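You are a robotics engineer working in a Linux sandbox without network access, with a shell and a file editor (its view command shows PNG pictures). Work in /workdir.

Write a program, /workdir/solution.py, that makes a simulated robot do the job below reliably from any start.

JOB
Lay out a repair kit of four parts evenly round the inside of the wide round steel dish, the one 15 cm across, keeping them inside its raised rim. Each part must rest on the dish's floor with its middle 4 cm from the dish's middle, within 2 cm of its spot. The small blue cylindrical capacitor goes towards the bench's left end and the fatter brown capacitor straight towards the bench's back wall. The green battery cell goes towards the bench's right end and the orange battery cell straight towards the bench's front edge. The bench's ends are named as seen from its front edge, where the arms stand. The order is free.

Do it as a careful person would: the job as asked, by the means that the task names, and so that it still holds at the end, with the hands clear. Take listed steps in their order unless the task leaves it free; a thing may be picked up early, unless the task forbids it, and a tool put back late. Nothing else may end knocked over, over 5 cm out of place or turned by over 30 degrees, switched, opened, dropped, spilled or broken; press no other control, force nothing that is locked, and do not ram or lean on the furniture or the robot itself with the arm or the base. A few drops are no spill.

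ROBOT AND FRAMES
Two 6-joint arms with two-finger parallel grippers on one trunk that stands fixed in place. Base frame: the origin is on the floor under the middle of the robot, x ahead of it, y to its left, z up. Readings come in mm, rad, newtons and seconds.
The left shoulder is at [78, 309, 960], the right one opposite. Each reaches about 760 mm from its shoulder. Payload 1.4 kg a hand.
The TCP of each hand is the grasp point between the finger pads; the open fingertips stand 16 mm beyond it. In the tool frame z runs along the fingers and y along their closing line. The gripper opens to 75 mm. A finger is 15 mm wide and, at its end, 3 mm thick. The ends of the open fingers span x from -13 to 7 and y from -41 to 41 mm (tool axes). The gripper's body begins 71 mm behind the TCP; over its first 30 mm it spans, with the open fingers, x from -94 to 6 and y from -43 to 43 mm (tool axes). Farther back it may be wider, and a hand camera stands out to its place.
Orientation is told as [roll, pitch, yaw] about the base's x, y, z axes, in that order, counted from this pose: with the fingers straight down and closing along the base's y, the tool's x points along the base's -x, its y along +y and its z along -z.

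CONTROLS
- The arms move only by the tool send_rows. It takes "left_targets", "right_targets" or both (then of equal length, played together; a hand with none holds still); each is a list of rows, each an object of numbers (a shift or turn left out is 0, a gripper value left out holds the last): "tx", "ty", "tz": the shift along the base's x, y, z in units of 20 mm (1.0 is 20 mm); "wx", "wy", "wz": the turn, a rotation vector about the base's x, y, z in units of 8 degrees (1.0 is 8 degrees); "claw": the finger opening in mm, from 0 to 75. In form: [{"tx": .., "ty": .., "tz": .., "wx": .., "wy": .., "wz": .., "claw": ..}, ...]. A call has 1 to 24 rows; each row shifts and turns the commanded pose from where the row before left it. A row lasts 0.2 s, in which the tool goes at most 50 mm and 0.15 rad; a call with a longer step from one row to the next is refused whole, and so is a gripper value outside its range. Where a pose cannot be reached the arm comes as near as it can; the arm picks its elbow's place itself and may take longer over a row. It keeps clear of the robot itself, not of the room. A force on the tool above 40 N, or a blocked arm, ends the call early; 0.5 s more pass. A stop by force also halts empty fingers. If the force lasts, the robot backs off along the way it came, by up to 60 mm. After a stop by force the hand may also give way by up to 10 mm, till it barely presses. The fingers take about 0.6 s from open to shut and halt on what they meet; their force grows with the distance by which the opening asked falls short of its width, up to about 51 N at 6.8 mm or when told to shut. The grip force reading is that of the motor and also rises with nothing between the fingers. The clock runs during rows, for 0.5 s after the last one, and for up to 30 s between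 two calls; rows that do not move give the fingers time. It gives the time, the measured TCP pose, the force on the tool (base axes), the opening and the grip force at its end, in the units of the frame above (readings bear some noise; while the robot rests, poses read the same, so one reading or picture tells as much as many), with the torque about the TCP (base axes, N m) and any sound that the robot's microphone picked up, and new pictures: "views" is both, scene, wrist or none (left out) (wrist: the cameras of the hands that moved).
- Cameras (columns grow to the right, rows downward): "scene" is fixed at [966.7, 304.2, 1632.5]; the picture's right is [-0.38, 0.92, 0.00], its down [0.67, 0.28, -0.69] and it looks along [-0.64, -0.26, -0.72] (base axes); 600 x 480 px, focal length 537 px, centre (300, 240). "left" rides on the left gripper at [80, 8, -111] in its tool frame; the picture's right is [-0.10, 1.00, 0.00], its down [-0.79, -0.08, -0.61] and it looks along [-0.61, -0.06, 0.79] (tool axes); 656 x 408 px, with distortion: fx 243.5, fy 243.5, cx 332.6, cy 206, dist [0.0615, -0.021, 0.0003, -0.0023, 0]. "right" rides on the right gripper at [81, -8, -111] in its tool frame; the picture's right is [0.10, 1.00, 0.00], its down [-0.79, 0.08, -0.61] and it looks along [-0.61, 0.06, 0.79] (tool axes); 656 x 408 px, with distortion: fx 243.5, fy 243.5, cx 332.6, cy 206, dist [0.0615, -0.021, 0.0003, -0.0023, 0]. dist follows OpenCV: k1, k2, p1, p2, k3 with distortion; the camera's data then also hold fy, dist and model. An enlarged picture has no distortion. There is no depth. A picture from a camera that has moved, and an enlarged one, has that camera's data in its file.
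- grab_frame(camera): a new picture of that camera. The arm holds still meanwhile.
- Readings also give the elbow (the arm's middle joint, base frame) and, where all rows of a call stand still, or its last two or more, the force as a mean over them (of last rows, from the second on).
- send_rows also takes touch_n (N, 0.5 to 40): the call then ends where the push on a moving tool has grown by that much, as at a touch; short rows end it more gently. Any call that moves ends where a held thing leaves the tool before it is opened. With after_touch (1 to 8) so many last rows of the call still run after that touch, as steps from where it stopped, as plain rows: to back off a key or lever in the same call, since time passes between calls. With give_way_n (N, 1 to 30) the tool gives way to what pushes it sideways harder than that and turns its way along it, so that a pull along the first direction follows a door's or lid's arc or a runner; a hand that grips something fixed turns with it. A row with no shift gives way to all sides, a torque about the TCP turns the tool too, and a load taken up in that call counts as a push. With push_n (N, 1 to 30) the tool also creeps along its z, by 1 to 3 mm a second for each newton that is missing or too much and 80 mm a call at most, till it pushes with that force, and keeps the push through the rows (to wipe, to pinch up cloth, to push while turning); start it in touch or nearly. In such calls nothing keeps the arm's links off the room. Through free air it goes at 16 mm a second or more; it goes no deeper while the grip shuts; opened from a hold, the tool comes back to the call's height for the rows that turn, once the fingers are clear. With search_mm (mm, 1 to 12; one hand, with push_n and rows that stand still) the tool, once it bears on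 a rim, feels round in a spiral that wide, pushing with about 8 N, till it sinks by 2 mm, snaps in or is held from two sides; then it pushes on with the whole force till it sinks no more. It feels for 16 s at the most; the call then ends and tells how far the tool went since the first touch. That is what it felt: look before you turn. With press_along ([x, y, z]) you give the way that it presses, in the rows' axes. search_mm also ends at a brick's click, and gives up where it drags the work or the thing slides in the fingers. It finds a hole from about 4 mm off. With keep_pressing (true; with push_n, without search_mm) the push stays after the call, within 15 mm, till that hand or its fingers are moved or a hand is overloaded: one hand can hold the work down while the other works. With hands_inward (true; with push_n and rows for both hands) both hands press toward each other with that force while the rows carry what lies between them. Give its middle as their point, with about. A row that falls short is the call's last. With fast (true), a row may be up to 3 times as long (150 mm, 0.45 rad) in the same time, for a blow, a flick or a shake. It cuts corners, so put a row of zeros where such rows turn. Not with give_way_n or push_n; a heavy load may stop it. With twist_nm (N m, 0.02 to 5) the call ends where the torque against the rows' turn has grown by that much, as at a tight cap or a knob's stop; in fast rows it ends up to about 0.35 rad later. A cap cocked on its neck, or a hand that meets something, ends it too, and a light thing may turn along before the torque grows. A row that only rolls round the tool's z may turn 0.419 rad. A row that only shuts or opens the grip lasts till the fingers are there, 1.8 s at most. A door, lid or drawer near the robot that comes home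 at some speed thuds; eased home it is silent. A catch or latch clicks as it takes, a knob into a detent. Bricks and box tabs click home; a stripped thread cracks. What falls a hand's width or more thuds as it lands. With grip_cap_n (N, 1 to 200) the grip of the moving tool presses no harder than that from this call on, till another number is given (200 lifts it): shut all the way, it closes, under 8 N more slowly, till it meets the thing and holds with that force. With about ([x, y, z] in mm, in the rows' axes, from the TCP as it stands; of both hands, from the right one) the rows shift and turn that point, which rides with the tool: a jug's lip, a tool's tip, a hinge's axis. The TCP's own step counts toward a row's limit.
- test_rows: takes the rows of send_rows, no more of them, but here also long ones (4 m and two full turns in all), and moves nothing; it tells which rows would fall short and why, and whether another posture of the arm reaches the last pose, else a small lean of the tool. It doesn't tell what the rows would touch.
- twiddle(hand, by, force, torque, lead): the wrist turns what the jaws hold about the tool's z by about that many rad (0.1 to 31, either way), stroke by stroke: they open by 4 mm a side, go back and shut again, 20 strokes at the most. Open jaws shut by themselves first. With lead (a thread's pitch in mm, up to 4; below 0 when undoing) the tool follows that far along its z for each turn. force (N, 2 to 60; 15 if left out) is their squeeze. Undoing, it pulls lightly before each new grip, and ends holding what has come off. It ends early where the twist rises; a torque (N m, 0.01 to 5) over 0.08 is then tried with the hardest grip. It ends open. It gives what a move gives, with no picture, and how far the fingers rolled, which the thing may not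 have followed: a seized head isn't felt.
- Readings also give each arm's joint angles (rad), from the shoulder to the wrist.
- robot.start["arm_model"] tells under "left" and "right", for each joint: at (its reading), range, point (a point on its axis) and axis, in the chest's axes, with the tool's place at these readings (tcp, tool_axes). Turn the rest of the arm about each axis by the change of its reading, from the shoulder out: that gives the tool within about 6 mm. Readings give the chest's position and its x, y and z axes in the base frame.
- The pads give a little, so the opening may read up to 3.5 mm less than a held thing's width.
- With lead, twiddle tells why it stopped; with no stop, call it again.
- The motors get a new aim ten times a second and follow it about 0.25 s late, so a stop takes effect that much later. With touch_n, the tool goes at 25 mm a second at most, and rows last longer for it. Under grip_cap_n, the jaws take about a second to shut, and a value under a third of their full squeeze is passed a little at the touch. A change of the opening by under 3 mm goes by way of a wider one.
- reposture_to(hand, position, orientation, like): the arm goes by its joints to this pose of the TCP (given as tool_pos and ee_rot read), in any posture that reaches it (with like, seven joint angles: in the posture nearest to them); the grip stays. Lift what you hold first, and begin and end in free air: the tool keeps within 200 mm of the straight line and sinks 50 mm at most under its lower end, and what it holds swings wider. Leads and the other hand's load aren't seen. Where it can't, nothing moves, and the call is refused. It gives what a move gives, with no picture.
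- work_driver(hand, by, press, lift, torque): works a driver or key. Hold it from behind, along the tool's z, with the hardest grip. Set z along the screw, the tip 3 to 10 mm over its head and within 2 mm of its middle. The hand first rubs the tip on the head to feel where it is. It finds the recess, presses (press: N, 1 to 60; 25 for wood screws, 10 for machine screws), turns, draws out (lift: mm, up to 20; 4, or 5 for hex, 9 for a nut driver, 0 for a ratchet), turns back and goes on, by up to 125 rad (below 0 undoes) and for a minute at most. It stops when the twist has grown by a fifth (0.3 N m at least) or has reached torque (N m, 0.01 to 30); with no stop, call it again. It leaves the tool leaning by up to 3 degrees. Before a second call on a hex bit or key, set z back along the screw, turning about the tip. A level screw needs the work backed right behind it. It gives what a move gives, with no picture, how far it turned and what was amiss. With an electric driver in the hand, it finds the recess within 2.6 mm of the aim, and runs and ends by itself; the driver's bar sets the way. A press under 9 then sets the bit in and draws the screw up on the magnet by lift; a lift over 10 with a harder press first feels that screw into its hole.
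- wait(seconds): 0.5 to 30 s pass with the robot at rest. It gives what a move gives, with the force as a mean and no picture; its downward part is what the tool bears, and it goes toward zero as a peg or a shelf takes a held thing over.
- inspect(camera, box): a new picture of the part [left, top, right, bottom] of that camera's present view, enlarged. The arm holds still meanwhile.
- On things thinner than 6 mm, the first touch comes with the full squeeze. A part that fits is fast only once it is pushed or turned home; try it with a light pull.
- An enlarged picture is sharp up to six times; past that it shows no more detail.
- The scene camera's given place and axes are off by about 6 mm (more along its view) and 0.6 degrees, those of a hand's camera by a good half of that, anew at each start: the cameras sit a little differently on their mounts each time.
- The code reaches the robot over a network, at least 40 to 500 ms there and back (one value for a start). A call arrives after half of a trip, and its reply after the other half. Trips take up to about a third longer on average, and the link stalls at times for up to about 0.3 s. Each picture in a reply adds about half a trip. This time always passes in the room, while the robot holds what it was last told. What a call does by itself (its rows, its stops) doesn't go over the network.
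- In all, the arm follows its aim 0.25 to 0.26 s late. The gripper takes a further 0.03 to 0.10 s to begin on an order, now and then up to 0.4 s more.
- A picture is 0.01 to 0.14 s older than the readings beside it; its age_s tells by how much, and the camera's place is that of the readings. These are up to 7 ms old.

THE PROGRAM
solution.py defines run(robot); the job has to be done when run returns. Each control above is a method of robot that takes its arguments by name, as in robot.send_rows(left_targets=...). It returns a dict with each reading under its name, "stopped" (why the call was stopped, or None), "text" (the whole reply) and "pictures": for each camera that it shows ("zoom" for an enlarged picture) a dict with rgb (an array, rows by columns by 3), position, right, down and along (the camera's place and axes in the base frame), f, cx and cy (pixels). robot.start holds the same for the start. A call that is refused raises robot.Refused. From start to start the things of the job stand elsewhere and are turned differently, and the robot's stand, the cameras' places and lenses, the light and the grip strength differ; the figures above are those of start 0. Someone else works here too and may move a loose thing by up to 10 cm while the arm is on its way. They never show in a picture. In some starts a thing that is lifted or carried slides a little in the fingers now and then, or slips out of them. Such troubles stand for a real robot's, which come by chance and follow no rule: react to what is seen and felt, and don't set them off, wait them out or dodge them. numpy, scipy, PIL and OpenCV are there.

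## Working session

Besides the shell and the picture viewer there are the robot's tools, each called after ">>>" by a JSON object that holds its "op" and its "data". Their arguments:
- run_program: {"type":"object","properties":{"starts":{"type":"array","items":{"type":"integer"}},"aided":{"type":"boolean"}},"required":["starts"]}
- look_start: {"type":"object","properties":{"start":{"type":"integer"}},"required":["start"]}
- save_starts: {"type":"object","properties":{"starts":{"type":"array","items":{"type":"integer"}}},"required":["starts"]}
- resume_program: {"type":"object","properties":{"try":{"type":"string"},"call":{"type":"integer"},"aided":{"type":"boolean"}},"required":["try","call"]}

Start 0 reads:
time_s: 0.0
left_tool_pos: [277.7, 441.3, 1019.6]
left_ee_rot: [0.016, 0.0, 0.004]
left_force: [0.6, 0.0, -0.1]
left_ft_torque: [-0.01, 0.03, 0.01]
left_opening: 74.9
left_gripper_force: 0.0
left_joint angles: [-0.489, 0.099, 0.0, 1.564, 1.471, 1.583, -0.485]
left_elbow: [100.1, 320.2, 1224.6]
right_tool_pos: [275.9, -185.7, 1021.8]
right_ee_rot: [0.007, 0.002, 0.002]
right_force: [-1.2, 0.8, -0.3]
right_ft_torque: [0.0, -0.05, -0.02]
right_opening: 75.1
right_gripper_force: 0.1
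right_joint angles: [0.41, 0.054, 0.0, 1.604, 1.482, 1.564, 0.408]
right_elbow: [91.7, -286.4, 1224.9]
chest position: [0.0, -0.2, 960.0]
chest axes: [[1.0, -0.0002, 0.0], [0.0002, 1.0, 0.0], [0.0, 0.0, 1.0]]
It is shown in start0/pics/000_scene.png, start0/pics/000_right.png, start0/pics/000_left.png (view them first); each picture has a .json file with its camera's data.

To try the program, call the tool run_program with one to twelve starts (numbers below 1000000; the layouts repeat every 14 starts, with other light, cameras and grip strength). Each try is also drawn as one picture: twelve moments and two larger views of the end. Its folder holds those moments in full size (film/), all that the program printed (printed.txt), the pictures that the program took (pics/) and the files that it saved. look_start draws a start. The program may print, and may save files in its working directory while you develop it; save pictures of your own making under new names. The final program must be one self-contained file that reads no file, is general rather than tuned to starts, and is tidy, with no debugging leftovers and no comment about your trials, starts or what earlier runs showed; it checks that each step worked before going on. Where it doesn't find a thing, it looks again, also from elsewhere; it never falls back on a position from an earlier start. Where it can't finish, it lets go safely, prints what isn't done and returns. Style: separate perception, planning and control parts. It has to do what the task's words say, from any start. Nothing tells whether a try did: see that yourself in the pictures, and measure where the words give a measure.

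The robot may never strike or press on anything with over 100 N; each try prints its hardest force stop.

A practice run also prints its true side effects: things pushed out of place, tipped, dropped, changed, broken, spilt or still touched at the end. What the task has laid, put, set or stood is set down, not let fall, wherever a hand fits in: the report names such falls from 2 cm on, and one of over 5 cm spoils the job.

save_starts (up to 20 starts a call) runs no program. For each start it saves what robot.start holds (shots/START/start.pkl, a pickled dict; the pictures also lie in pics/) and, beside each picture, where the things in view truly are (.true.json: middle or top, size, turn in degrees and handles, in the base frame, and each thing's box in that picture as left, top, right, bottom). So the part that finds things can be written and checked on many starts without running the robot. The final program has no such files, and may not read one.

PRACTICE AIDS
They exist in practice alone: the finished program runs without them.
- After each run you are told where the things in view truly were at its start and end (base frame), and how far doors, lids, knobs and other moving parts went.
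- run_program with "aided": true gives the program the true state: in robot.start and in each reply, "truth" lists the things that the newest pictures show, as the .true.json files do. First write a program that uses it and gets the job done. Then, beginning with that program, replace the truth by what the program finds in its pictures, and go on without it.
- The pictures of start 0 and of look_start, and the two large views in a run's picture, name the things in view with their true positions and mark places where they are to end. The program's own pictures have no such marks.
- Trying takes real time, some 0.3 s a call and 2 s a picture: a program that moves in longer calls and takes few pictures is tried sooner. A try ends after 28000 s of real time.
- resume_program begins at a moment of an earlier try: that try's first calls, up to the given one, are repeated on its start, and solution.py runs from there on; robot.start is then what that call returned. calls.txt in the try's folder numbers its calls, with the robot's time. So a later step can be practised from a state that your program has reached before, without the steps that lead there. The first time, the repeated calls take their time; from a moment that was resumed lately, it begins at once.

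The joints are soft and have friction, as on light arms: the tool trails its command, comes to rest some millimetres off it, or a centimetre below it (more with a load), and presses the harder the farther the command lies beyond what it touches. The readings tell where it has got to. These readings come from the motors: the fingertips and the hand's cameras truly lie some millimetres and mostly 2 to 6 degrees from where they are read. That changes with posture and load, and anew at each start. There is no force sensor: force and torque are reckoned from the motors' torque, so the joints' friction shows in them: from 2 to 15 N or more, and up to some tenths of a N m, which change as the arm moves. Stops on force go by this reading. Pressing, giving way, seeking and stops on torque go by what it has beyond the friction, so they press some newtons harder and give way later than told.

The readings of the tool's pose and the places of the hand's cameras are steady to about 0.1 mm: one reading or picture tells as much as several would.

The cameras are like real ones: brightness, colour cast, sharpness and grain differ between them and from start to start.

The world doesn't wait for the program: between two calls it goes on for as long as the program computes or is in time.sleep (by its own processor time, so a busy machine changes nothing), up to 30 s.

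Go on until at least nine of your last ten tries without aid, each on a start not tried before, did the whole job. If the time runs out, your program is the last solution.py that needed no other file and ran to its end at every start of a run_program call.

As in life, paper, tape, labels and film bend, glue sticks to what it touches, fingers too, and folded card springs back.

```bash
cd /workdir; ls -laR . | head -50; cat start0/pics/*.json; nproc; free -g; python3 -c "import numpy, scipy, cv2, PIL; print(numpy.__version__, scipy.__version__, cv2.__version__, PIL.__version__)"
```

```text
.:
total 16
drwxr-xr-x  4 agent agent 4096 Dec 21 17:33 .
drwxr-xr-x 22 root  root  4096 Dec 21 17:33 ..
drwxr-xr-x  2 agent agent 4096 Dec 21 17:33 pics
drwxr-xr-x  3 agent agent 4096 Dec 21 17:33 start0

./pics:
total 8
drwxr-xr-x 2 agent agent 4096 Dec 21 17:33 .
drwxr-xr-x 4 agent agent 4096 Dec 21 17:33 ..

./start0:
total 12
drwxr-xr-x 3 agent agent 4096 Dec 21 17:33 .
drwxr-xr-x 4 agent agent 4096 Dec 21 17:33 ..
drwxr-xr-x 2 agent agent 4096 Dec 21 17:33 pics

./start0/pics:
total 1108
drwxr-xr-x 2 agent agent   4096 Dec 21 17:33 .
drwxr-xr-x 3 agent agent   4096 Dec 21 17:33 ..
-rw-r--r-- 1 agent agent    274 Jan  1  1970 000_left.json
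-rw-r--r-- 1 agent agent 331237 Jan  1  1970 000_left.png
-rw-r--r-- 1 agent agent    272 Jan  1  1970 000_right.json
-rw-r--r-- 1 agent agent 363384 Jan  1  1970 000_right.png
-rw-r--r-- 1 agent agent    194 Jan  1  1970 000_scene.json
-rw-r--r-- 1 agent agent 414709 Jan  1  1970 000_scene.png
{"position": [196.7, 447.2, 1130.8], "right": [0.0935, 0.9955, 0.0156], "down": [0.7862, -0.0834, 0.6123], "along": [0.6109, -0.045, -0.7905], "f": 243.5, "cx": 332.6, "cy": 206.0, "fy": 243.5, "dist": [0.0615, -0.021, 0.0003, -0.0023, 0], "model": "radial", "age_s": 0.096}{"position": [195.8, -194.4, 1132.4], "right": [-0.0997, 0.995, 0.008], "down": [0.7867, 0.0739, 0.613], "along": [0.6093, 0.0674, -0.7901], "f": 243.5, "cx": 332.6, "cy": 206.0, "fy": 243.5, "dist": [0.0615, -0.021, 0.0003, -0.0023, 0], "model": "radial", "age_s": 0.079}{"position": [966.7, 304.2, 1632.5], "right": [-0.382, 0.9241, 0.0], "down": [0.669, 0.2766, -0.6899], "along": [-0.6375, -0.2635, -0.7239], "f": 536.6, "cx": 300.0, "cy": 240.0, "age_s": 0.087}2
               total        used        free      shared  buff/cache   available
Mem:               3           0           3           0           0           3
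Swap:              0           0           0
2.3.5 1.16.1 4.12.0 12.3.0
```

View /workdir/start0/pics/000_scene.png

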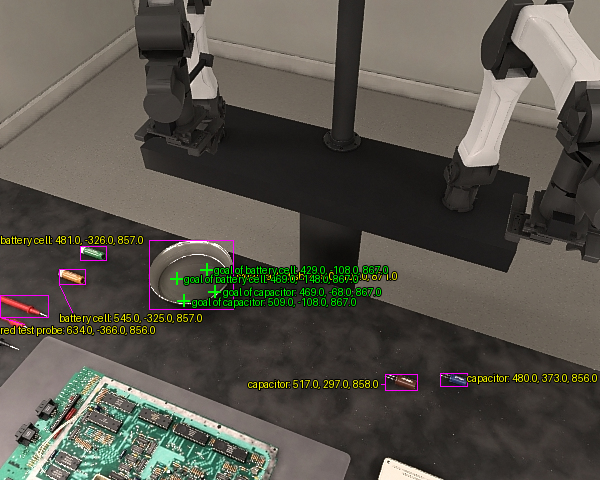

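View /workdir/start0/pics/000_right.png

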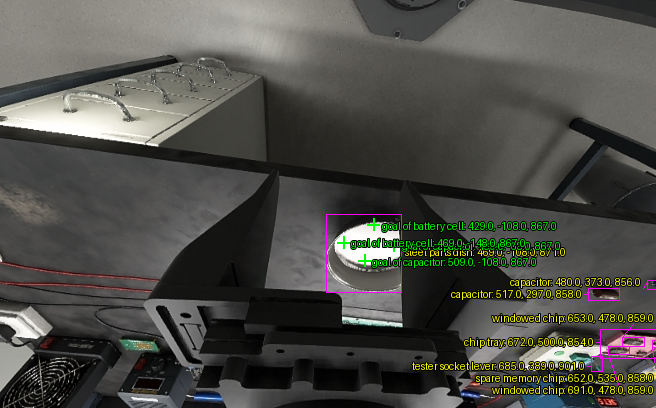

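View /workdir/start0/pics/000_left.png

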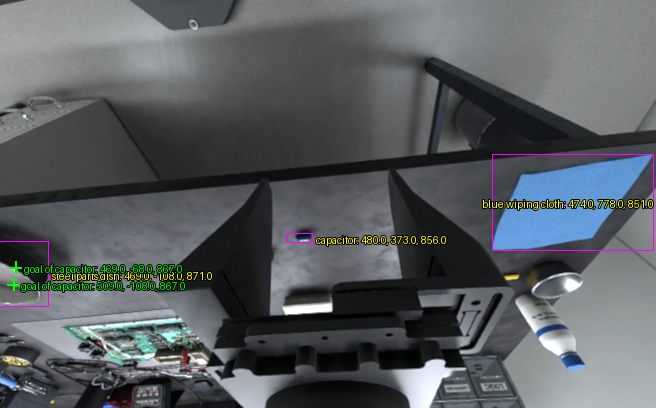

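>>> {"op": "save_starts", "data": {"starts": [0,1,2,3,4,5,6,7,8,9,10,11,12,13,14,15,16,17,18,19]}}

```text
shots/0: start.pkl, pics/000_scene.true.json, pics/000_right.true.json, pics/000_left.true.json
shots/1: start.pkl, pics/000_scene.true.json, pics/000_right.true.json, pics/000_left.true.json
shots/2: start.pkl, pics/000_scene.true.json, pics/000_right.true.json, pics/000_left.true.json
shots/3: start.pkl, pics/000_scene.true.json, pics/000_right.true.json, pics/000_left.true.json
shots/4: start.pkl, pics/000_scene.true.json, pics/000_right.true.json, pics/000_left.true.json
shots/5: start.pkl, pics/000_scene.true.json, pics/000_right.true.json, pics/000_left.true.json
shots/6: start.pkl, pics/000_scene.true.json, pics/000_right.true.json, pics/000_left.true.json
shots/7: start.pkl, pics/000_scene.true.json, pics/000_right.true.json, pics/000_left.true.json
shots/8: start.pkl, pics/000_scene.true.json, pics/000_right.true.json, pics/000_left.true.json
shots/9: start.pkl, pics/000_scene.true.json, pics/000_right.true.json, pics/000_left.true.json
shots/10: start.pkl, pics/000_scene.true.json, pics/000_right.true.json, pics/000_left.true.json
shots/11: start.pkl, pics/000_scene.true.json, pics/000_right.true.json, pics/000_left.true.json
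shots/12: start.pkl, pics/000_scene.true.json, pics/000_right.true.json, pics/000_left.true.json
shots/13: start.pkl, pics/000_scene.true.json, pics/000_right.true.json, pics/000_left.true.json
shots/14: start.pkl, pics/000_scene.true.json, pics/000_right.true.json, pics/000_left.true.json
shots/15: start.pkl, pics/000_scene.true.json, pics/000_right.true.json, pics/000_left.true.json
shots/16: start.pkl, pics/000_scene.true.json, pics/000_right.true.json, pics/000_left.true.json
shots/17: start.pkl, pics/000_scene.true.json, pics/000_right.true.json, pics/000_left.true.json
shots/18: start.pkl, pics/000_scene.true.json, pics/000_right.true.json, pics/000_left.true.json
shots/19: start.pkl, pics/000_scene.true.json, pics/000_right.true.json, pics/000_left.true.json
```

```bash
cd /workdir; ls shots/0 shots/0/pics; cat shots/0/pics/000_scene.true.json; echo; cat shots/0/pics/000_right.true.json; echo; python3 -c "
import pickle
d=pickle.load(open('shots/0/start.pkl','rb'))
for k,v in d.items():
    if k=='pictures':
        for c,p in v.items(): print(c,{a:(b if a!='rgb' else b.shape) for a,b in p.items()})
    else: print(k,':',v)
"
```

```text
shots/0:
pics
start.pkl

shots/0/pics:
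000_left.json
000_left.png
000_left.true.json
000_right.json
000_right.png
000_right.true.json
000_scene.json
000_scene.png
000_scene.true.json
{"time_s": 0.0, "things": [{"name": "capacitor", "centre": [480.0, 373.0, 856.0], "size": [43.0, 12.0, 12.0], "yaw": -90.0, "tilt": 0, "foot_top_z": [850.0, 862.0], "box": [440, 373, 467, 386]}, {"name": "steel parts dish", "centre": [469.0, -108.0, 871.0], "size": [150.0, 146.0, 42.0], "yaw": -90.0, "tilt": 0, "foot_top_z": [850.0, 892.0], "box": [149, 240, 233, 309]}, {"name": "capacitor", "centre": [517.0, 297.0, 858.0], "size": [49.0, 15.0, 15.0], "yaw": -90.0, "tilt": 0, "foot_top_z": [850.0, 865.0], "box": [385, 374, 417, 390]}, {"name": "battery cell", "centre": [481.0, -326.0, 857.0], "size": [50.0, 14.0, 14.0], "yaw": -90.0, "tilt": 0, "foot_top_z": [850.0, 864.0], "box": [80, 246, 106, 260]}, {"name": "battery cell", "centre": [545.0, -325.0, 857.0], "size": [50.0, 14.0, 14.0], "yaw": -90.0, "tilt": 0, "foot_top_z": [850.0, 864.0], "box": [59, 269, 85, 284]}, {"name": "windowed chip", "centre": [653.0, 478.0, 859.0], "size": [37.0, 15.0, 7.0], "yaw": -92.0, "tilt": 0, "foot_top_z": [855.0, 862.0]}, {"name": "spare memory chip", "centre": [652.0, 535.0, 858.0], "size": [20.0, 8.0, 7.0], "yaw": -95.0, "tilt": 0, "foot_top_z": [855.0, 862.0]}, {"name": "blue wiping cloth", "centre": [474.0, 778.0, 851.0], "corners": [[556.0, 705.0, 851.0], [544.0, 862.0, 851.0], [387.0, 853.0, 851.0], [399.0, 696.0, 851.0]], "top_z": 853.0}, {"name": "tester socket lever", "centre": [685.0, 389.0, 901.0], "moves": "turns", "axis": [0.0, -1.0, 0.0], "pivot": [685.0, 389.0, 883.0], "now": 0.0, "shut_open": [0.0, 85.0]}, {"name": "chip tray", "centre": [672.0, 500.0, 854.0], "size": [120.0, 84.0, 9.0], "yaw": -90.0, "tilt": 0, "foot_top_z": [850.0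, 859.0]}, {"name": "red test probe", "centre": [634.0, -366.0, 856.0], "size": [122.0, 13.0, 13.0], "yaw": -90.0, "tilt": 1, "foot_top_z": [848.0, 864.0], "box": [0, 295, 48, 317]}, {"name": "windowed chip", "centre": [691.0, 478.0, 859.0], "size": [37.0, 15.0, 7.0], "yaw": -87.0, "tilt": 0, "foot_top_z": [855.0, 862.0]}]}
{"time_s": 0.0, "things": [{"name": "capacitor", "centre": [480.0, 373.0, 856.0], "size": [43.0, 12.0, 12.0], "yaw": -90.0, "tilt": 0, "foot_top_z": [850.0, 862.0], "box": [647, 280, 665, 289]}, {"name": "steel parts dish", "centre": [469.0, -108.0, 871.0], "size": [150.0, 146.0, 42.0], "yaw": -90.0, "tilt": 0, "foot_top_z": [850.0, 892.0], "box": [326, 214, 401, 292]}, {"name": "capacitor", "centre": [517.0, 297.0, 858.0], "size": [49.0, 15.0, 15.0], "yaw": -90.0, "tilt": 0, "foot_top_z": [850.0, 865.0], "box": [588, 288, 619, 300]}, {"name": "battery cell", "centre": [481.0, -326.0, 857.0], "size": [50.0, 14.0, 14.0], "yaw": -90.0, "tilt": 0, "foot_top_z": [850.0, 864.0]}, {"name": "battery cell", "centre": [545.0, -325.0, 857.0], "size": [50.0, 14.0, 14.0], "yaw": -90.0, "tilt": 0, "foot_top_z": [850.0, 864.0]}, {"name": "windowed chip", "centre": [653.0, 478.0, 859.0], "size": [37.0, 15.0, 7.0], "yaw": -92.0, "tilt": 0, "foot_top_z": [855.0, 862.0], "box": [622, 337, 644, 346]}, {"name": "spare memory chip", "centre": [652.0, 535.0, 858.0], "size": [20.0, 8.0, 7.0], "yaw": -95.0, "tilt": 0, "foot_top_z": [855.0, 862.0], "box": [652, 340, 662, 347]}, {"name": "blue wiping cloth", "centre": [474.0, 778.0, 851.0], "corners": [[556.0, 705.0, 851.0], [544.0, 862.0, 851.0], [387.0, 853.0, 851.0], [399.0, 696.0, 851.0]], "top_z": 853.0}, {"name": "tester socket lever", "centre": [685.0, 389.0, 901.0], "moves": "turns", "axis": [0.0, -1.0, 0.0], "pivot":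 [685.0, 389.0, 883.0], "now": 0.0, "shut_open": [0.0, 85.0], "box": [591, 356, 602, 371]}, {"name": "chip tray", "centre": [672.0, 500.0, 854.0], "size": [120.0, 84.0, 9.0], "yaw": -90.0, "tilt": 0, "foot_top_z": [850.0, 859.0], "box": [600, 329, 664, 358]}, {"name": "red test probe", "centre": [634.0, -366.0, 856.0], "size": [122.0, 13.0, 13.0], "yaw": -90.0, "tilt": 1, "foot_top_z": [848.0, 864.0]}, {"name": "windowed chip", "centre": [691.0, 478.0, 859.0], "size": [37.0, 15.0, 7.0], "yaw": -87.0, "tilt": 0, "foot_top_z": [855.0, 862.0], "box": [608, 346, 629, 354]}]}
stopped : None
text : time_s: 0.0
left_tool_pos: [277.7, 441.3, 1019.6]
left_ee_rot: [0.016, 0.0, 0.004]
left_force: [0.6, 0.0, -0.1]
left_ft_torque: [-0.01, 0.03, 0.01]
left_opening: 74.9
left_gripper_force: 0.0
left_joint angles: [-0.489, 0.099, 0.0, 1.564, 1.471, 1.583, -0.485]
left_elbow: [100.1, 320.2, 1224.6]
right_tool_pos: [275.9, -185.7, 1021.8]
right_ee_rot: [0.007, 0.002, 0.002]
right_force: [-1.2, 0.8, -0.3]
right_ft_torque: [0.0, -0.05, -0.02]
right_opening: 75.1
right_gripper_force: 0.1
right_joint angles: [0.41, 0.054, 0.0, 1.604, 1.482, 1.564, 0.408]
right_elbow: [91.7, -286.4, 1224.9]
chest position: [0.0, -0.2, 960.0]
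chest axes: [[1.0, -0.0002, 0.0], [0.0002, 1.0, 0.0], [0.0, 0.0, 1.0]]
time_s : 0.0
left_tool_pos : [277.7, 441.3, 1019.6]
left_ee_rot : [0.016, 0.0, 0.004]
left_force : [0.6, 0.0, -0.1]
left_ft_torque : [-0.01, 0.03, 0.01]
left_opening : 74.9
left_gripper_force : 0.0
left_joint angles : [-0.489, 0.099, 0.0, 1.564, 1.471, 1.583, -0.485]
left_elbow : [100.1, 320.2, 1224.6]
right_tool_pos : [275.9, -185.7, 1021.8]
right_ee_rot : [0.007, 0.002, 0.002]
right_force : [-1.2, 0.8, -0.3]
right_ft_torque : [0.0, -0.05, -0.02]
right_opening : 75.1
right_gripper_force : 0.1
right_joint angles : [0.41, 0.054, 0.0, 1.604, 1.482, 1.564, 0.408]
right_elbow : [91.7, -286.4, 1224.9]
chest position : [0.0, -0.2, 960.0]
chest axes : [[1.0, -0.0002, 0.0], [0.0002, 1.0, 0.0], [0.0, 0.0, 1.0]]
scene {'position': array([ 966.7,  304.2, 1632.5]), 'right': array([-0.382 ,  0.9241,  0.    ]), 'down': array([ 0.669 ,  0.2766, -0.6899]), 'along': array([-0.6375, -0.2635, -0.7239]), 'f': 536.6, 'cx': 300.0, 'cy': 240.0, 'age_s': 0.087, 'rgb': (480, 600, 3)}
right {'position': array([ 195.8, -194.4, 1132.4]), 'right': array([-0.0997,  0.995 ,  0.008 ]), 'down': array([0.7867, 0.0739, 0.613 ]), 'along': array([ 0.6093,  0.0674, -0.7901]), 'f': 243.5, 'cx': 332.6, 'cy': 206.0, 'fy': 243.5, 'dist': array([ 0.0615, -0.021 ,  0.0003, -0.0023,  0.    ]), 'model': 'radial', 'age_s': 0.079, 'rgb': (408, 656, 3)}
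left {'position': array([ 196.7,  447.2, 1130.8]), 'right': array([0.0935, 0.9955, 0.0156]), 'down': array([ 0.7862, -0.0834,  0.6123]), 'along': array([ 0.6109, -0.045 , -0.7905]), 'f': 243.5, 'cx': 332.6, 'cy': 206.0, 'fy': 243.5, 'dist': array([ 0.0615, -0.021 ,  0.0003, -0.0023,  0.    ]), 'model': 'radial', 'age_s': 0.096, 'rgb': (408, 656, 3)}
arm_model : {'left': {'at': [-0.48904, 0.09931, 0.0, 1.56329, 1.47131, 1.58371, -0.48485], 'range': [[-2.58309, 3.01942], [-1.53589, 2.05949], [0.0, 0.0], [0.03491, 3.05433], [-1.53589, 1.53589], [0.03491, 3.10669], [-2.05949, 2.05949]], 'point': [[60.0, 300.0, -40.9], [77.7, 309.4, 0.0], [77.7, 309.4, 0.0], [100.8, 321.7, 262.7], [321.0, 438.9, 300.0], [356.4, 457.7, 226.3], [321.5, 439.7, 190.7]], 'axis': [[0.0, 0.0, -1.0], [-0.4698, 0.8828, 0.0], [0.0, 0.0, 0.0], [-0.4698, 0.8828, 0.0], [-0.4698, 0.8828, 0.0], [0.8828, 0.4698, 0.0076], [-0.0006, -0.015, 0.9999]], 'slides': [False, False, False, False, False, False, False], 'tcp': [277.6, 441.5, 59.7], 'tool_axes': [[-1.0, -0.0041, -0.0007], [-0.0041, 0.9999, 0.015], [0.0006, 0.015, -0.9999]]}, 'right': {'at': [0.41068, 0.05393, 0.0, 1.60448, 1.48109, 1.56329, 0.40823], 'range': [[-2.58309, 3.01942], [-1.53589, 2.05949], [0.0, 0.0], [0.03491, 3.05433], [-1.53589, 1.53589], [0.03491, 3.10669], [-2.05949, 2.05949]], 'point': [[60.0, -300.0, -40.9], [78.3, -292.0, 0.0], [78.3, -292.0, 0.0], [91.4, -286.3, 263.6], [319.9, -186.8, 301.9], [356.3, -171.0, 228.0], [320.1, -186.5, 192.6]], 'axis': [[0.0, 0.0, 1.0], [-0.3992, 0.9168, 0.0], [0.0, 0.0, 0.0], [-0.3992, 0.9168, 0.0], [-0.3992, 0.9168, 0.0], [-0.9168, -0.3992, -0.0021], [-0.0011, 0.0077, -1.0]], 'slides': [False, False, False, False, False, False, False], 'tcp': [275.9, -185.6, 61.7], 'tool_axes': [[-1.0, -0.0025, 0.001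], [-0.0024, 1.0, 0.0077], [-0.0011, 0.0077, -1.0]]}}
```

```bash
cd /workdir; mkdir -p dev; cat > dev/mont.py <<'E'
import pickle,cv2,numpy as np
for cam in ['scene']:
  for k,rng in enumerate([range(0,6),range(6,12),range(12,18)]):
    ims=[]
    for s in rng:
        d=pickle.load(open(f'shots/{s}/start.pkl','rb'))
        im=d['pictures'][cam]['rgb'][:,:,::-1].copy()
        cv2.putText(im,str(s),(10,30),0,1,(0,255,255),2)
        ims.append(im)
    cv2.imwrite(f'dev/m_{cam}{k}.png',np.vstack([np.hstack(ims[:3]),np.hstack(ims[3:])]))
E
python3 dev/mont.py
```

```text
(no output)
```

View /workdir/dev/m_scene0.png

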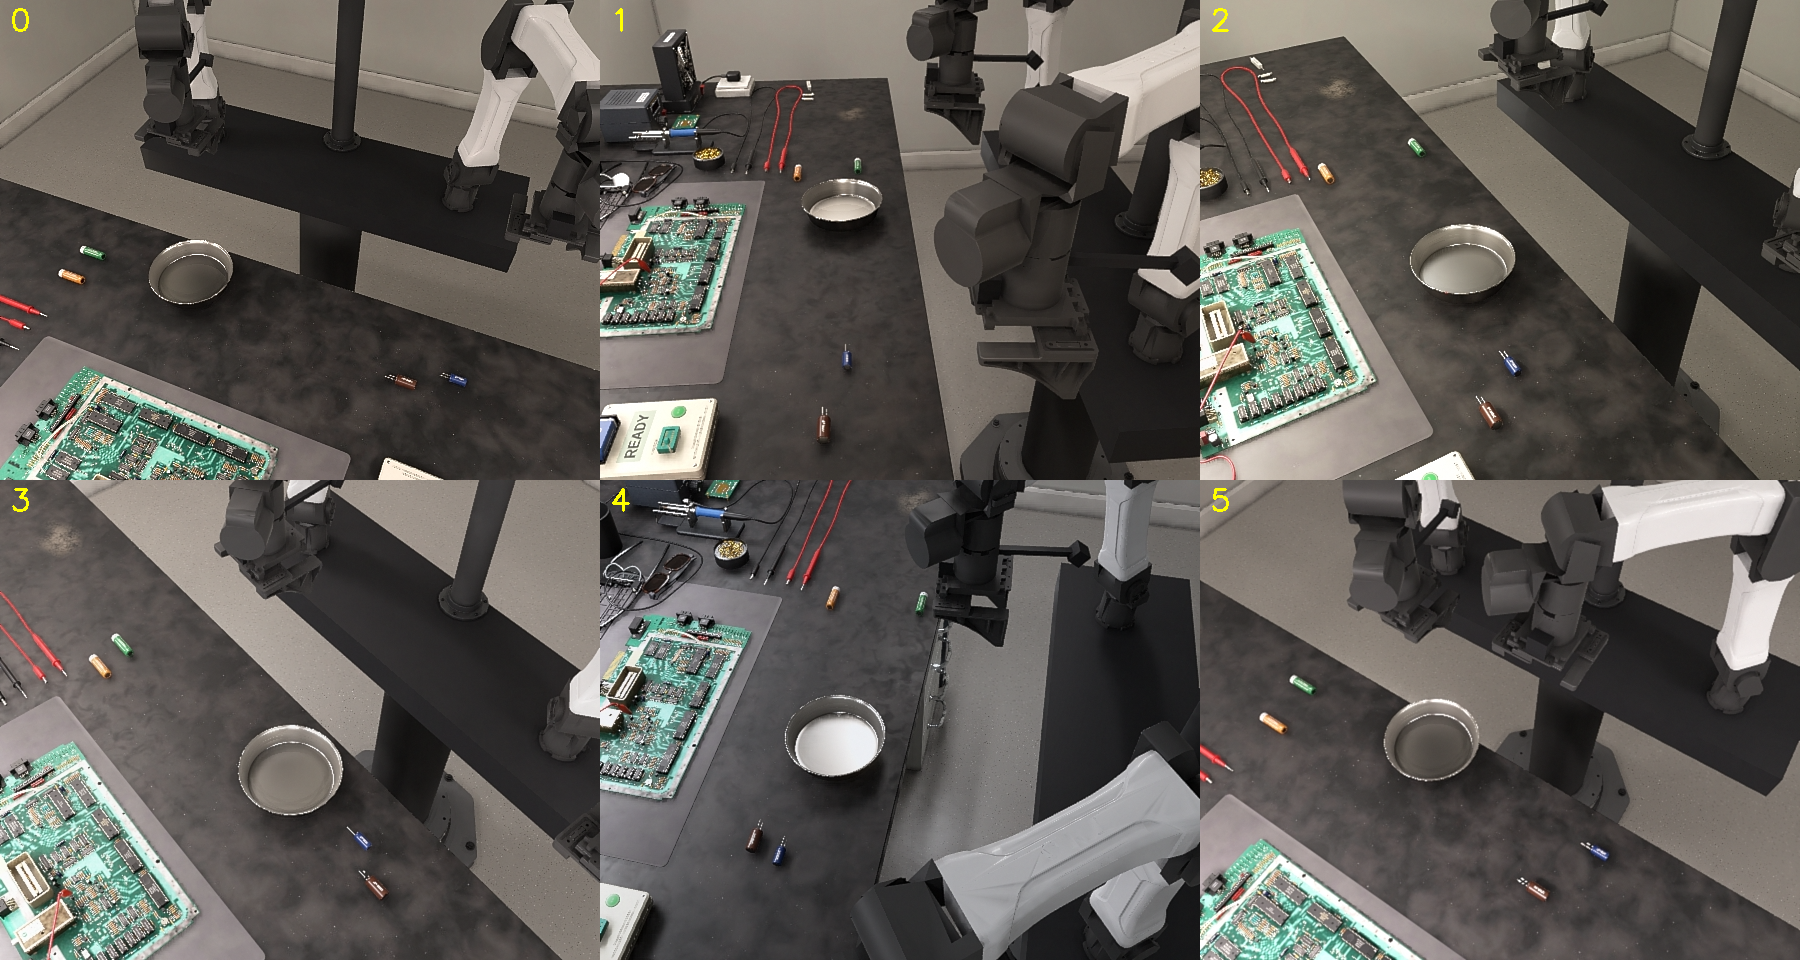

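View /workdir/dev/m_scene1.png

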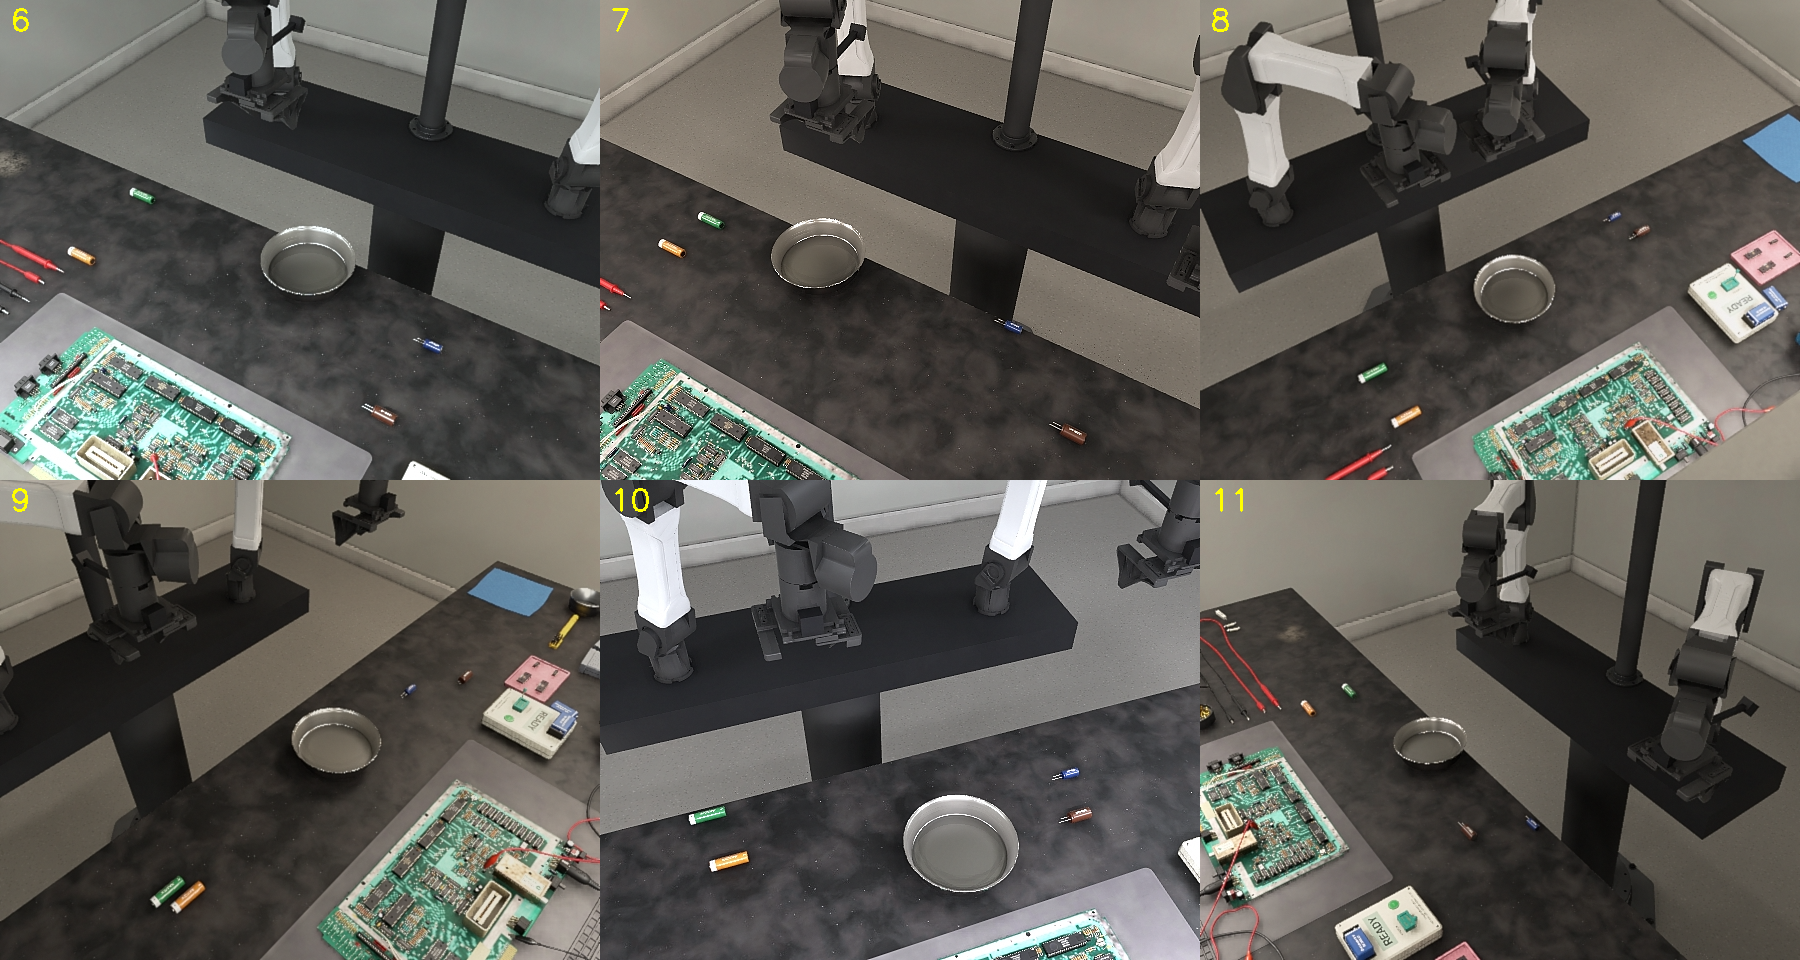

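```bash
cd /workdir; cat > dev/ls.py <<'E'
import json,pickle
for s in range(20):
    d=pickle.load(open(f'shots/{s}/start.pkl','rb'))
    T={}
    for c in ['scene','left','right']:
        for t in json.load(open(f'shots/{s}/pics/000_{c}.true.json'))['things']:
            k=(t['name'],tuple(t['centre']))
            T.setdefault(k,[t,''])
            if 'box' in t: T[k][1]+=c[0]
    print(s,d['pictures']['scene']['position'],d['pictures']['scene']['f'],d['left_tool_pos'],d['right_tool_pos'],d['chest position'])
    for k,(t,v) in sorted(T.items()):
        if t['name'] in('capacitor','battery cell','steel parts dish') or s<1:
            print('   ',t['name'],t['centre'],t.get('size'),t.get('yaw'),v)
    print('     others:',[(k[0],k[1][:2]) for k in sorted(T) if k[0] not in ('capacitor','battery cell','steel parts dish') and k[1][0]<640])
E
python3 dev/ls.py
```

```text
0 [ 966.7  304.2 1632.5] 536.6 [277.7, 441.3, 1019.6] [275.9, -185.7, 1021.8] [0.0, -0.2, 960.0]
    battery cell [481.0, -326.0, 857.0] [50.0, 14.0, 14.0] -90.0 s
    battery cell [545.0, -325.0, 857.0] [50.0, 14.0, 14.0] -90.0 s
    blue wiping cloth [474.0, 778.0, 851.0] None None l
    capacitor [480.0, 373.0, 856.0] [43.0, 12.0, 12.0] -90.0 slr
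    capacitor [517.0, 297.0, 858.0] [49.0, 15.0, 15.0] -90.0 sr
    chip tray [672.0, 500.0, 854.0] [120.0, 84.0, 9.0] -90.0 r
    red test probe [634.0, -366.0, 856.0] [122.0, 13.0, 13.0] -90.0 s
    spare memory chip [652.0, 535.0, 858.0] [20.0, 8.0, 7.0] -95.0 r
    steel parts dish [469.0, -108.0, 871.0] [150.0, 146.0, 42.0] -90.0 slr
    tester socket lever [685.0, 389.0, 901.0] None None r
    windowed chip [653.0, 478.0, 859.0] [37.0, 15.0, 7.0] -92.0 r
    windowed chip [691.0, 478.0, 859.0] [37.0, 15.0, 7.0] -87.0 r
     others: [('blue wiping cloth', (474.0, 778.0)), ('red test probe', (634.0, -366.0))]
1 [ 459.8  838.4 1439.1] 573.6 [268.0, 454.6, 1019.7] [254.6, -99.7, 1022.0] [-0.1, 0.2, 960.0]
    battery cell [468.0, -274.0, 857.0] [50.0, 14.0, 14.0] -90.0 s
    battery cell [596.0, -253.0, 857.0] [50.0, 14.0, 14.0] -90.0 slr
    capacitor [491.0, 282.0, 856.0] [43.0, 12.0, 12.0] -90.0 sr
    capacitor [519.0, 393.0, 858.0] [49.0, 15.0, 15.0] -90.0 slr
    steel parts dish [499.0, -81.0, 871.0] [150.0, 146.0, 42.0] -90.0 slr
     others: []
2 [ 810.9  739.9 1510.7] 659.4 [244.3, 484.0, 1019.3] [266.2, -64.0, 1022.1] [0.0, 0.1, 960.1]
    battery cell [428.0, -263.0, 857.0] [50.0, 14.0, 14.0] -90.0 sr
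    battery cell [603.0, -262.0, 857.0] [50.0, 14.0, 14.0] -90.0 sl
    capacitor [531.0, 266.0, 856.0] [43.0, 12.0, 12.0] -90.0 sr
    capacitor [591.0, 318.0, 858.0] [49.0, 15.0, 15.0] -90.0 slr
    steel parts dish [509.0, 93.0, 871.0] [150.0, 146.0, 42.0] -90.0 slr
     others: [('blue wiping cloth', (474.0, 828.0))]
3 [ 724.6  479.3 1719.9] 659.4 [251.4, 479.0, 1019.8] [247.7, -111.0, 1022.1] [-0.0, -0.0, 960.0]
    battery cell [478.0, -306.0, 857.0] [50.0, 14.0, 14.0] -90.0 s
    battery cell [531.0, -289.0, 857.0] [50.0, 14.0, 14.0] -90.0 s
    capacitor [407.0, 216.0, 856.0] [43.0, 12.0, 12.0] -90.0 slr
    capacitor [439.0, 278.0, 858.0] [49.0, 15.0, 15.0] -90.0 sr
    steel parts dish [423.0, 85.0, 871.0] [150.0, 146.0, 42.0] -90.0 slr
     others: [('blue wiping cloth', (424.0, 778.0)), ('chip tray', (622.0, 500.0)), ('spare memory chip', (602.0, 535.0)), ('tester socket lever', (635.0, 389.0)), ('windowed chip', (603.0, 478.0))]
4 [ 264.3  626.7 1702.8] 659.4 [248.9, 479.0, 1020.5] [260.4, -78.1, 1022.0] [-0.0, 0.1, 960.1]
    battery cell [407.0, -265.0, 857.0] [50.0, 14.0, 14.0] -90.0 sr
    battery cell [570.0, -247.0, 857.0] [50.0, 14.0, 14.0] -90.0 s
    capacitor [508.0, 259.0, 856.0] [43.0, 12.0, 12.0] -90.0 sr
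    capacitor [549.0, 244.0, 858.0] [49.0, 15.0, 15.0] -90.0 s
    steel parts dish [477.0, 76.0, 871.0] [150.0, 146.0, 42.0] -90.0 slr
     others: [('blue wiping cloth', (474.0, 828.0))]
5 [ 741.   273.1 1668.5] 564.3 [262.2, 69.1, 1021.7] [297.7, -147.4, 1022.3] [0.0, 0.1, 960.0]
    battery cell [449.0, -330.0, 857.0] [50.0, 14.0, 14.0] -90.0 slr
    battery cell [534.0, -316.0, 857.0] [50.0, 14.0, 14.0] -90.0 sl
    capacitor [429.0, 237.0, 856.0] [43.0, 12.0, 12.0] -90.0 slr
    capacitor [528.0, 190.0, 858.0] [49.0, 15.0, 15.0] -90.0 sr
    steel parts dish [424.0, -63.0, 871.0] [150.0, 146.0, 42.0] -90.0 slr
     others: [('red test probe', (634.0, -366.0))]
6 [1021.8  326.9 1597.2] 623.1 [277.7, 442.0, 1018.8] [281.7, -174.6, 1021.3] [0.0, 0.2, 959.9]
    battery cell [423.0, -374.0, 857.0] [50.0, 14.0, 14.0] -90.0 sr
    battery cell [592.0, -359.0, 857.0] [50.0, 14.0, 14.0] -90.0 s
    capacitor [465.0, 205.0, 856.0] [43.0, 12.0, 12.0] -90.0 slr
    capacitor [603.0, 193.0, 858.0] [49.0, 15.0, 15.0] -90.0 sr
    steel parts dish [434.0, -14.0, 871.0] [150.0, 146.0, 42.0] -90.0 slr
     others: [('blue wiping cloth', (474.0, 728.0))]
7 [ 932.9  315.2 1630.2] 618.7 [293.2, 416.0, 1019.5] [276.8, -185.7, 1021.4] [-0.0, -0.0, 960.0]
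    battery cell [441.0, -365.0, 857.0] [50.0, 14.0, 14.0] -90.0 sr
    battery cell [524.0, -376.0, 857.0] [50.0, 14.0, 14.0] -90.0 sr
    capacitor [380.0, 174.0, 856.0] [43.0, 12.0, 12.0] -90.0 slr
    capacitor [498.0, 310.0, 858.0] [49.0, 15.0, 15.0] -90.0 slr
    steel parts dish [428.0, -138.0, 871.0] [150.0, 146.0, 42.0] -90.0 slr
     others: [('blue wiping cloth', (474.0, 728.0))]
8 [1066.6 -352.8 1922.9] 659.4 [248.6, 108.8, 1022.0] [258.3, -90.9, 1021.8] [-0.1, 0.1, 960.0]
    battery cell [499.0, -278.0, 857.0] [50.0, 14.0, 14.0] -90.0 slr
    battery cell [602.0, -263.0, 857.0] [50.0, 14.0, 14.0] -90.0 sl
    capacitor [431.0, 293.0, 856.0] [43.0, 12.0, 12.0] -90.0 slr
    capacitor [492.0, 316.0, 858.0] [49.0, 15.0, 15.0] -90.0 sr
    steel parts dish [494.0, 18.0, 871.0] [150.0, 146.0, 42.0] -90.0 slr
     others: []
9 [ 930.8 -423.7 1537.1] 532.7 [245.4, 477.5, 1020.1] [257.5, -93.6, 1021.6] [-0.1, -0.0, 959.8]
    battery cell [554.0, -290.0, 857.0] [50.0, 14.0, 14.0] -90.0 s
    battery cell [581.0, -276.0, 857.0] [50.0, 14.0, 14.0] -90.0 s
    capacitor [555.0, 286.0, 856.0] [43.0, 12.0, 12.0] -90.0 sr
    capacitor [615.0, 393.0, 858.0] [49.0, 15.0, 15.0] -90.0 slr
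    steel parts dish [555.0, 69.0, 871.0] [150.0, 146.0, 42.0] -90.0 slr
     others: [('blue wiping cloth', (524.0, 778.0))]
10 [ 996.5 -198.7 1606.6] 659.4 [263.7, 464.7, 1019.8] [257.1, -94.0, 1022.3] [-0.1, -0.1, 960.2]
    battery cell [391.0, -283.0, 857.0] [50.0, 14.0, 14.0] -90.0 sr
    battery cell [476.0, -265.0, 857.0] [50.0, 14.0, 14.0] -90.0 s
    capacitor [484.0, 230.0, 856.0] [43.0, 12.0, 12.0] -90.0 sr
    capacitor [557.0, 205.0, 858.0] [49.0, 15.0, 15.0] -90.0 sr
    steel parts dish [564.0, 29.0, 871.0] [150.0, 146.0, 42.0] -90.0 slr
     others: [('blue wiping cloth', (474.0, 778.0))]
11 [1000.1  901.6 1735.7] 659.4 [274.0, 446.9, 1019.4] [249.4, -112.8, 1021.4] [-0.1, 0.1, 960.0]
    battery cell [526.0, -332.0, 857.0] [50.0, 14.0, 14.0] -90.0 s
    battery cell [632.0, -323.0, 857.0] [50.0, 14.0, 14.0] -90.0 sl
    capacitor [441.0, 247.0, 856.0] [43.0, 12.0, 12.0] -90.0 slr
    capacitor [548.0, 196.0, 858.0] [49.0, 15.0, 15.0] -90.0 s
    steel parts dish [486.0, -29.0, 871.0] [150.0, 146.0, 42.0] -90.0 slr
     others: [('blue wiping cloth', (524.0, 728.0))]
12 [ 461.4  736.  1612.4] 659.4 [245.6, 482.7, 1020.1] [257.5, -93.7, 1022.7] [-0.1, -0.0, 960.0]
    battery cell [455.0, -265.0, 857.0] [50.0, 14.0, 14.0] -90.0 sr
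    battery cell [583.0, -256.0, 857.0] [50.0, 14.0, 14.0] -90.0 sl
    capacitor [466.0, 269.0, 856.0] [43.0, 12.0, 12.0] -90.0 sr
    capacitor [591.0, 317.0, 858.0] [49.0, 15.0, 15.0] -90.0 slr
    steel parts dish [508.0, 83.0, 871.0] [150.0, 146.0, 42.0] -90.0 slr
     others: []
13 [ 911.5 -356.8 1547. ] 486.0 [248.5, 110.1, 1021.2] [259.8, -85.8, 1021.8] [0.0, -0.1, 960.1]
    battery cell [458.0, -280.0, 857.0] [50.0, 14.0, 14.0] -90.0 slr
    battery cell [594.0, -271.0, 857.0] [50.0, 14.0, 14.0] -90.0 sl
    capacitor [398.0, 266.0, 856.0] [43.0, 12.0, 12.0] -90.0 slr
    capacitor [553.0, 223.0, 858.0] [49.0, 15.0, 15.0] -90.0 sl
    steel parts dish [525.0, 28.0, 871.0] [150.0, 146.0, 42.0] -90.0 slr
     others: []
14 [ 785.6  722.8 1977.2] 659.4 [278.6, 441.8, 1019.8] [248.7, -113.2, 1021.1] [-0.1, -0.1, 960.0]
    battery cell [481.0, -326.0, 857.0] [50.0, 14.0, 14.0] -90.0 sr
    battery cell [545.0, -325.0, 857.0] [50.0, 14.0, 14.0] -90.0 s
    capacitor [480.0, 373.0, 856.0] [43.0, 12.0, 12.0] -90.0 slr
    capacitor [517.0, 297.0, 858.0] [49.0, 15.0, 15.0] -90.0 sr
    steel parts dish [469.0, -108.0, 871.0] [150.0, 146.0, 42.0] -90.0 slr
     others: [('blue wiping cloth', (474.0, 778.0))]
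15 [1026.9   13.9 1621.9] 613.9 [268.5, 455.0, 1020.0] [289.7, -162.8, 1021.7] [0.0, -0.1, 959.9]
    battery cell [468.0, -274.0, 857.0] [50.0, 14.0, 14.0] -90.0 sr
    battery cell [596.0, -253.0, 857.0] [50.0, 14.0, 14.0] -90.0 slr
    capacitor [491.0, 282.0, 856.0] [43.0, 12.0, 12.0] -90.0 sr
    capacitor [519.0, 393.0, 858.0] [49.0, 15.0, 15.0] -90.0 sl
    steel parts dish [499.0, -81.0, 871.0] [150.0, 146.0, 42.0] -90.0 slr
     others: [('red test probe', (634.0, -316.0))]
16 [1057.9   62.5 1640.7] 659.4 [244.3, 484.7, 1019.5] [258.8, -88.4, 1022.1] [0.1, 0.1, 960.0]
    battery cell [428.0, -263.0, 857.0] [50.0, 14.0, 14.0] -90.0 sr
    battery cell [603.0, -262.0, 857.0] [50.0, 14.0, 14.0] -90.0 sl
    capacitor [531.0, 266.0, 856.0] [43.0, 12.0, 12.0] -90.0 sr
    capacitor [591.0, 318.0, 858.0] [49.0, 15.0, 15.0] -90.0 slr
    steel parts dish [509.0, 93.0, 871.0] [150.0, 146.0, 42.0] -90.0 slr
     others: [('blue wiping cloth', (473.0, 828.0))]
17 [ 854.4  610.9 1523.3] 559.0 [251.4, 478.6, 1020.0] [255.7, -98.7, 1021.9] [-0.0, 0.0, 960.0]
    battery cell [478.0, -306.0, 857.0] [50.0, 14.0, 14.0] -90.0 s
    battery cell [531.0, -289.0, 857.0] [50.0, 14.0, 14.0] -90.0 s
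    capacitor [407.0, 216.0, 856.0] [43.0, 12.0, 12.0] -90.0 slr
    capacitor [439.0, 278.0, 858.0] [49.0, 15.0, 15.0] -90.0 sr
    steel parts dish [423.0, 85.0, 871.0] [150.0, 146.0, 42.0] -90.0 slr
     others: [('blue wiping cloth', (423.0, 778.0)), ('chip tray', (622.0, 500.0)), ('spare memory chip', (602.0, 535.0)), ('tester socket lever', (635.0, 390.0)), ('windowed chip', (603.0, 478.0))]
18 [ 862.7  288.  1723.2] 659.4 [249.3, 479.0, 1020.6] [259.0, -88.6, 1021.6] [-0.0, -0.1, 960.0]
    battery cell [407.0, -265.0, 857.0] [50.0, 14.0, 14.0] -90.0 sr
    battery cell [570.0, -247.0, 857.0] [50.0, 14.0, 14.0] -90.0 s
    capacitor [508.0, 259.0, 856.0] [43.0, 12.0, 12.0] -90.0 sr
    capacitor [549.0, 244.0, 858.0] [49.0, 15.0, 15.0] -90.0 s
    steel parts dish [477.0, 76.0, 871.0] [150.0, 146.0, 42.0] -90.0 slr
     others: [('blue wiping cloth', (474.0, 828.0))]
19 [ 683.   573.9 1457.1] 615.6 [266.8, 57.3, 1021.5] [295.9, -151.0, 1022.3] [-0.0, 0.1, 960.1]
    battery cell [449.0, -330.0, 857.0] [50.0, 14.0, 14.0] -90.0 slr
    battery cell [534.0, -316.0, 857.0] [50.0, 14.0, 14.0] -90.0 sl
    capacitor [429.0, 237.0, 856.0] [43.0, 12.0, 12.0] -90.0 slr
    capacitor [528.0, 190.0, 858.0] [49.0, 15.0, 15.0] -90.0 sr
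    steel parts dish [424.0, -63.0, 871.0] [150.0, 146.0, 42.0] -90.0 slr
     others: [('red test probe', (634.0, -366.0))]
```

```bash
cd /workdir; cat > dev/kin.py <<'E'
import numpy as np
from scipy.spatial.transform import Rotation as Rot
R0=np.diag([-1.,1,-1])
def rv(v): return Rot.from_rotvec(v).as_matrix()
def rpy2R(r): return Rot.from_euler('xyz',r).as_matrix()@R0
class Kin:
    def __init__(s,start,side):
        m=start['arm_model'][side]
        s.c=np.array(start['chest position'])
        s.at=np.array(m['at']); s.rng=np.array(m['range']); s.pt=np.array(m['point']); s.ax=np.array(m['axis'])
        s.tcp=np.array(m['tcp']); s.R=np.array(m['tool_axes']).T
        s.J=[0,1,3,4,5,6]
    def fk(s,q,jac=False):
        R=np.eye(3); t=np.zeros(3); P=[];A=[]
        for j in s.J:
            a=s.ax[j]/np.linalg.norm(s.ax[j])
            P.append(R@s.pt[j]+t);A.append(R@a)
            Q=rv(a*(q[j]-s.at[j])); t=t+R@(s.pt[j]-Q@s.pt[j]); R=R@Q
        p=R@s.tcp+t
        if jac:
            P=np.array(P);A=np.array(A)
            return p+s.c,R@s.R,np.vstack([np.cross(A,p-P).T,200*A.T])
        return p+s.c,R@s.R
    def ik(s,p,R,q=None):
        q=s.at.copy() if q is None else q.copy()
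        for i in range(60):
            pp,RR,J=s.fk(q,True)
            e=np.r_[p-pp,200*Rot.from_matrix(R@RR.T).as_rotvec()]
            if np.linalg.norm(e)<0.3: break
            d=np.linalg.solve(J.T@J+100*np.eye(6),J.T@e)
            d*=min(1,0.4/np.abs(d).max())
            q[s.J]+=d; q=np.clip(q,s.rng[:,0],s.rng[:,1])
        return q,np.linalg.norm(e)
E
cat > dev/reach.py <<'E'
import pickle,sys; sys.path.insert(0,'dev')
from kin import *
d=pickle.load(open('shots/0/start.pkl','rb'))
k=Kin(d,'right')
for yaw in (0,90,-90):
  for tilt in (0,10,20,30,40):
    out=[]
    for z in (868,920,970):
      R=rv([0,-np.radians(tilt),0])@rv([0,0,np.radians(yaw)])@R0
      best=None;q=None
      for x in range(400,760,5):
        q,e=k.ik(np.array([x,-300,z]),R,q)
        if e<1: best=(x,np.round(q,2).tolist())
      out.append(best)
    print(yaw,tilt,out[0],[o and o[0] for o in out[1:]])
E
python3 dev/reach.py
python3 -c "
import pickle,cv2,numpy as np
d=pickle.load(open('shots/1/start.pkl','rb'))
a=cv2.resize(d['pictures']['scene']['rgb'][180:420,330:600,::-1],None,fx=3.4,fy=3.4,interpolation=cv2.INTER_CUBIC)
a=(255*(a/255.)**0.6).astype('uint8')
b=cv2.resize(d['pictures']['left']['rgb'][:,100:560,::-1],None,fx=2,fy=2)
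b=(255*(b/255.)**0.7).astype('uint8')
cv2.imwrite('dev/a.png',np.hstack([a,b]))"
```

```text
0 0 (525, [0.0, 1.14, 0.0, 0.53, 1.48, 1.57, 0.0]) [500, 455]
0 10 (570, [0.0, 1.19, 0.0, 0.4, 1.37, 1.57, 0.0]) [550, 520]
0 20 (615, [0.0, 1.24, 0.0, 0.33, 1.23, 1.57, 0.0]) [595, 570]
0 30 (660, [0.0, 1.3, 0.0, 0.24, 1.08, 1.57, 0.0]) [640, 620]
0 40 (700, [0.0, 1.23, 0.0, 0.46, 0.76, 1.57, 0.0]) [685, 665]
90 0 (570, [0.09, 1.17, 0.0, 0.45, 1.51, 1.57, -1.48]) [540, 495]
90 10 (615, [0.08, 1.24, 0.0, 0.34, 1.39, 1.59, -1.49]) [595, 565]
90 20 (660, [0.08, 1.31, 0.0, 0.24, 1.24, 1.6, -1.49]) [640, 620]
90 30 (700, [0.08, 1.27, 0.0, 0.39, 0.96, 1.61, -1.5]) [685, 665]
90 40 (740, [0.08, 1.33, 0.0, 0.36, 0.75, 1.62, -1.51]) [725, 710]
-90 0 (570, [-0.09, 1.17, 0.0, 0.45, 1.51, 1.57, 1.49]) [540, 495]
-90 10 (615, [-0.08, 1.24, 0.0, 0.34, 1.39, 1.56, 1.49]) [595, 565]
-90 20 (660, [-0.08, 1.31, 0.0, 0.24, 1.24, 1.54, 1.5]) [640, 620]
-90 30 (700, [-0.08, 1.27, 0.0, 0.39, 0.96, 1.53, 1.5]) [685, 665]
-90 40 (740, [-0.08, 1.33, 0.0, 0.36, 0.75, 1.52, 1.51]) [725, 710]
```

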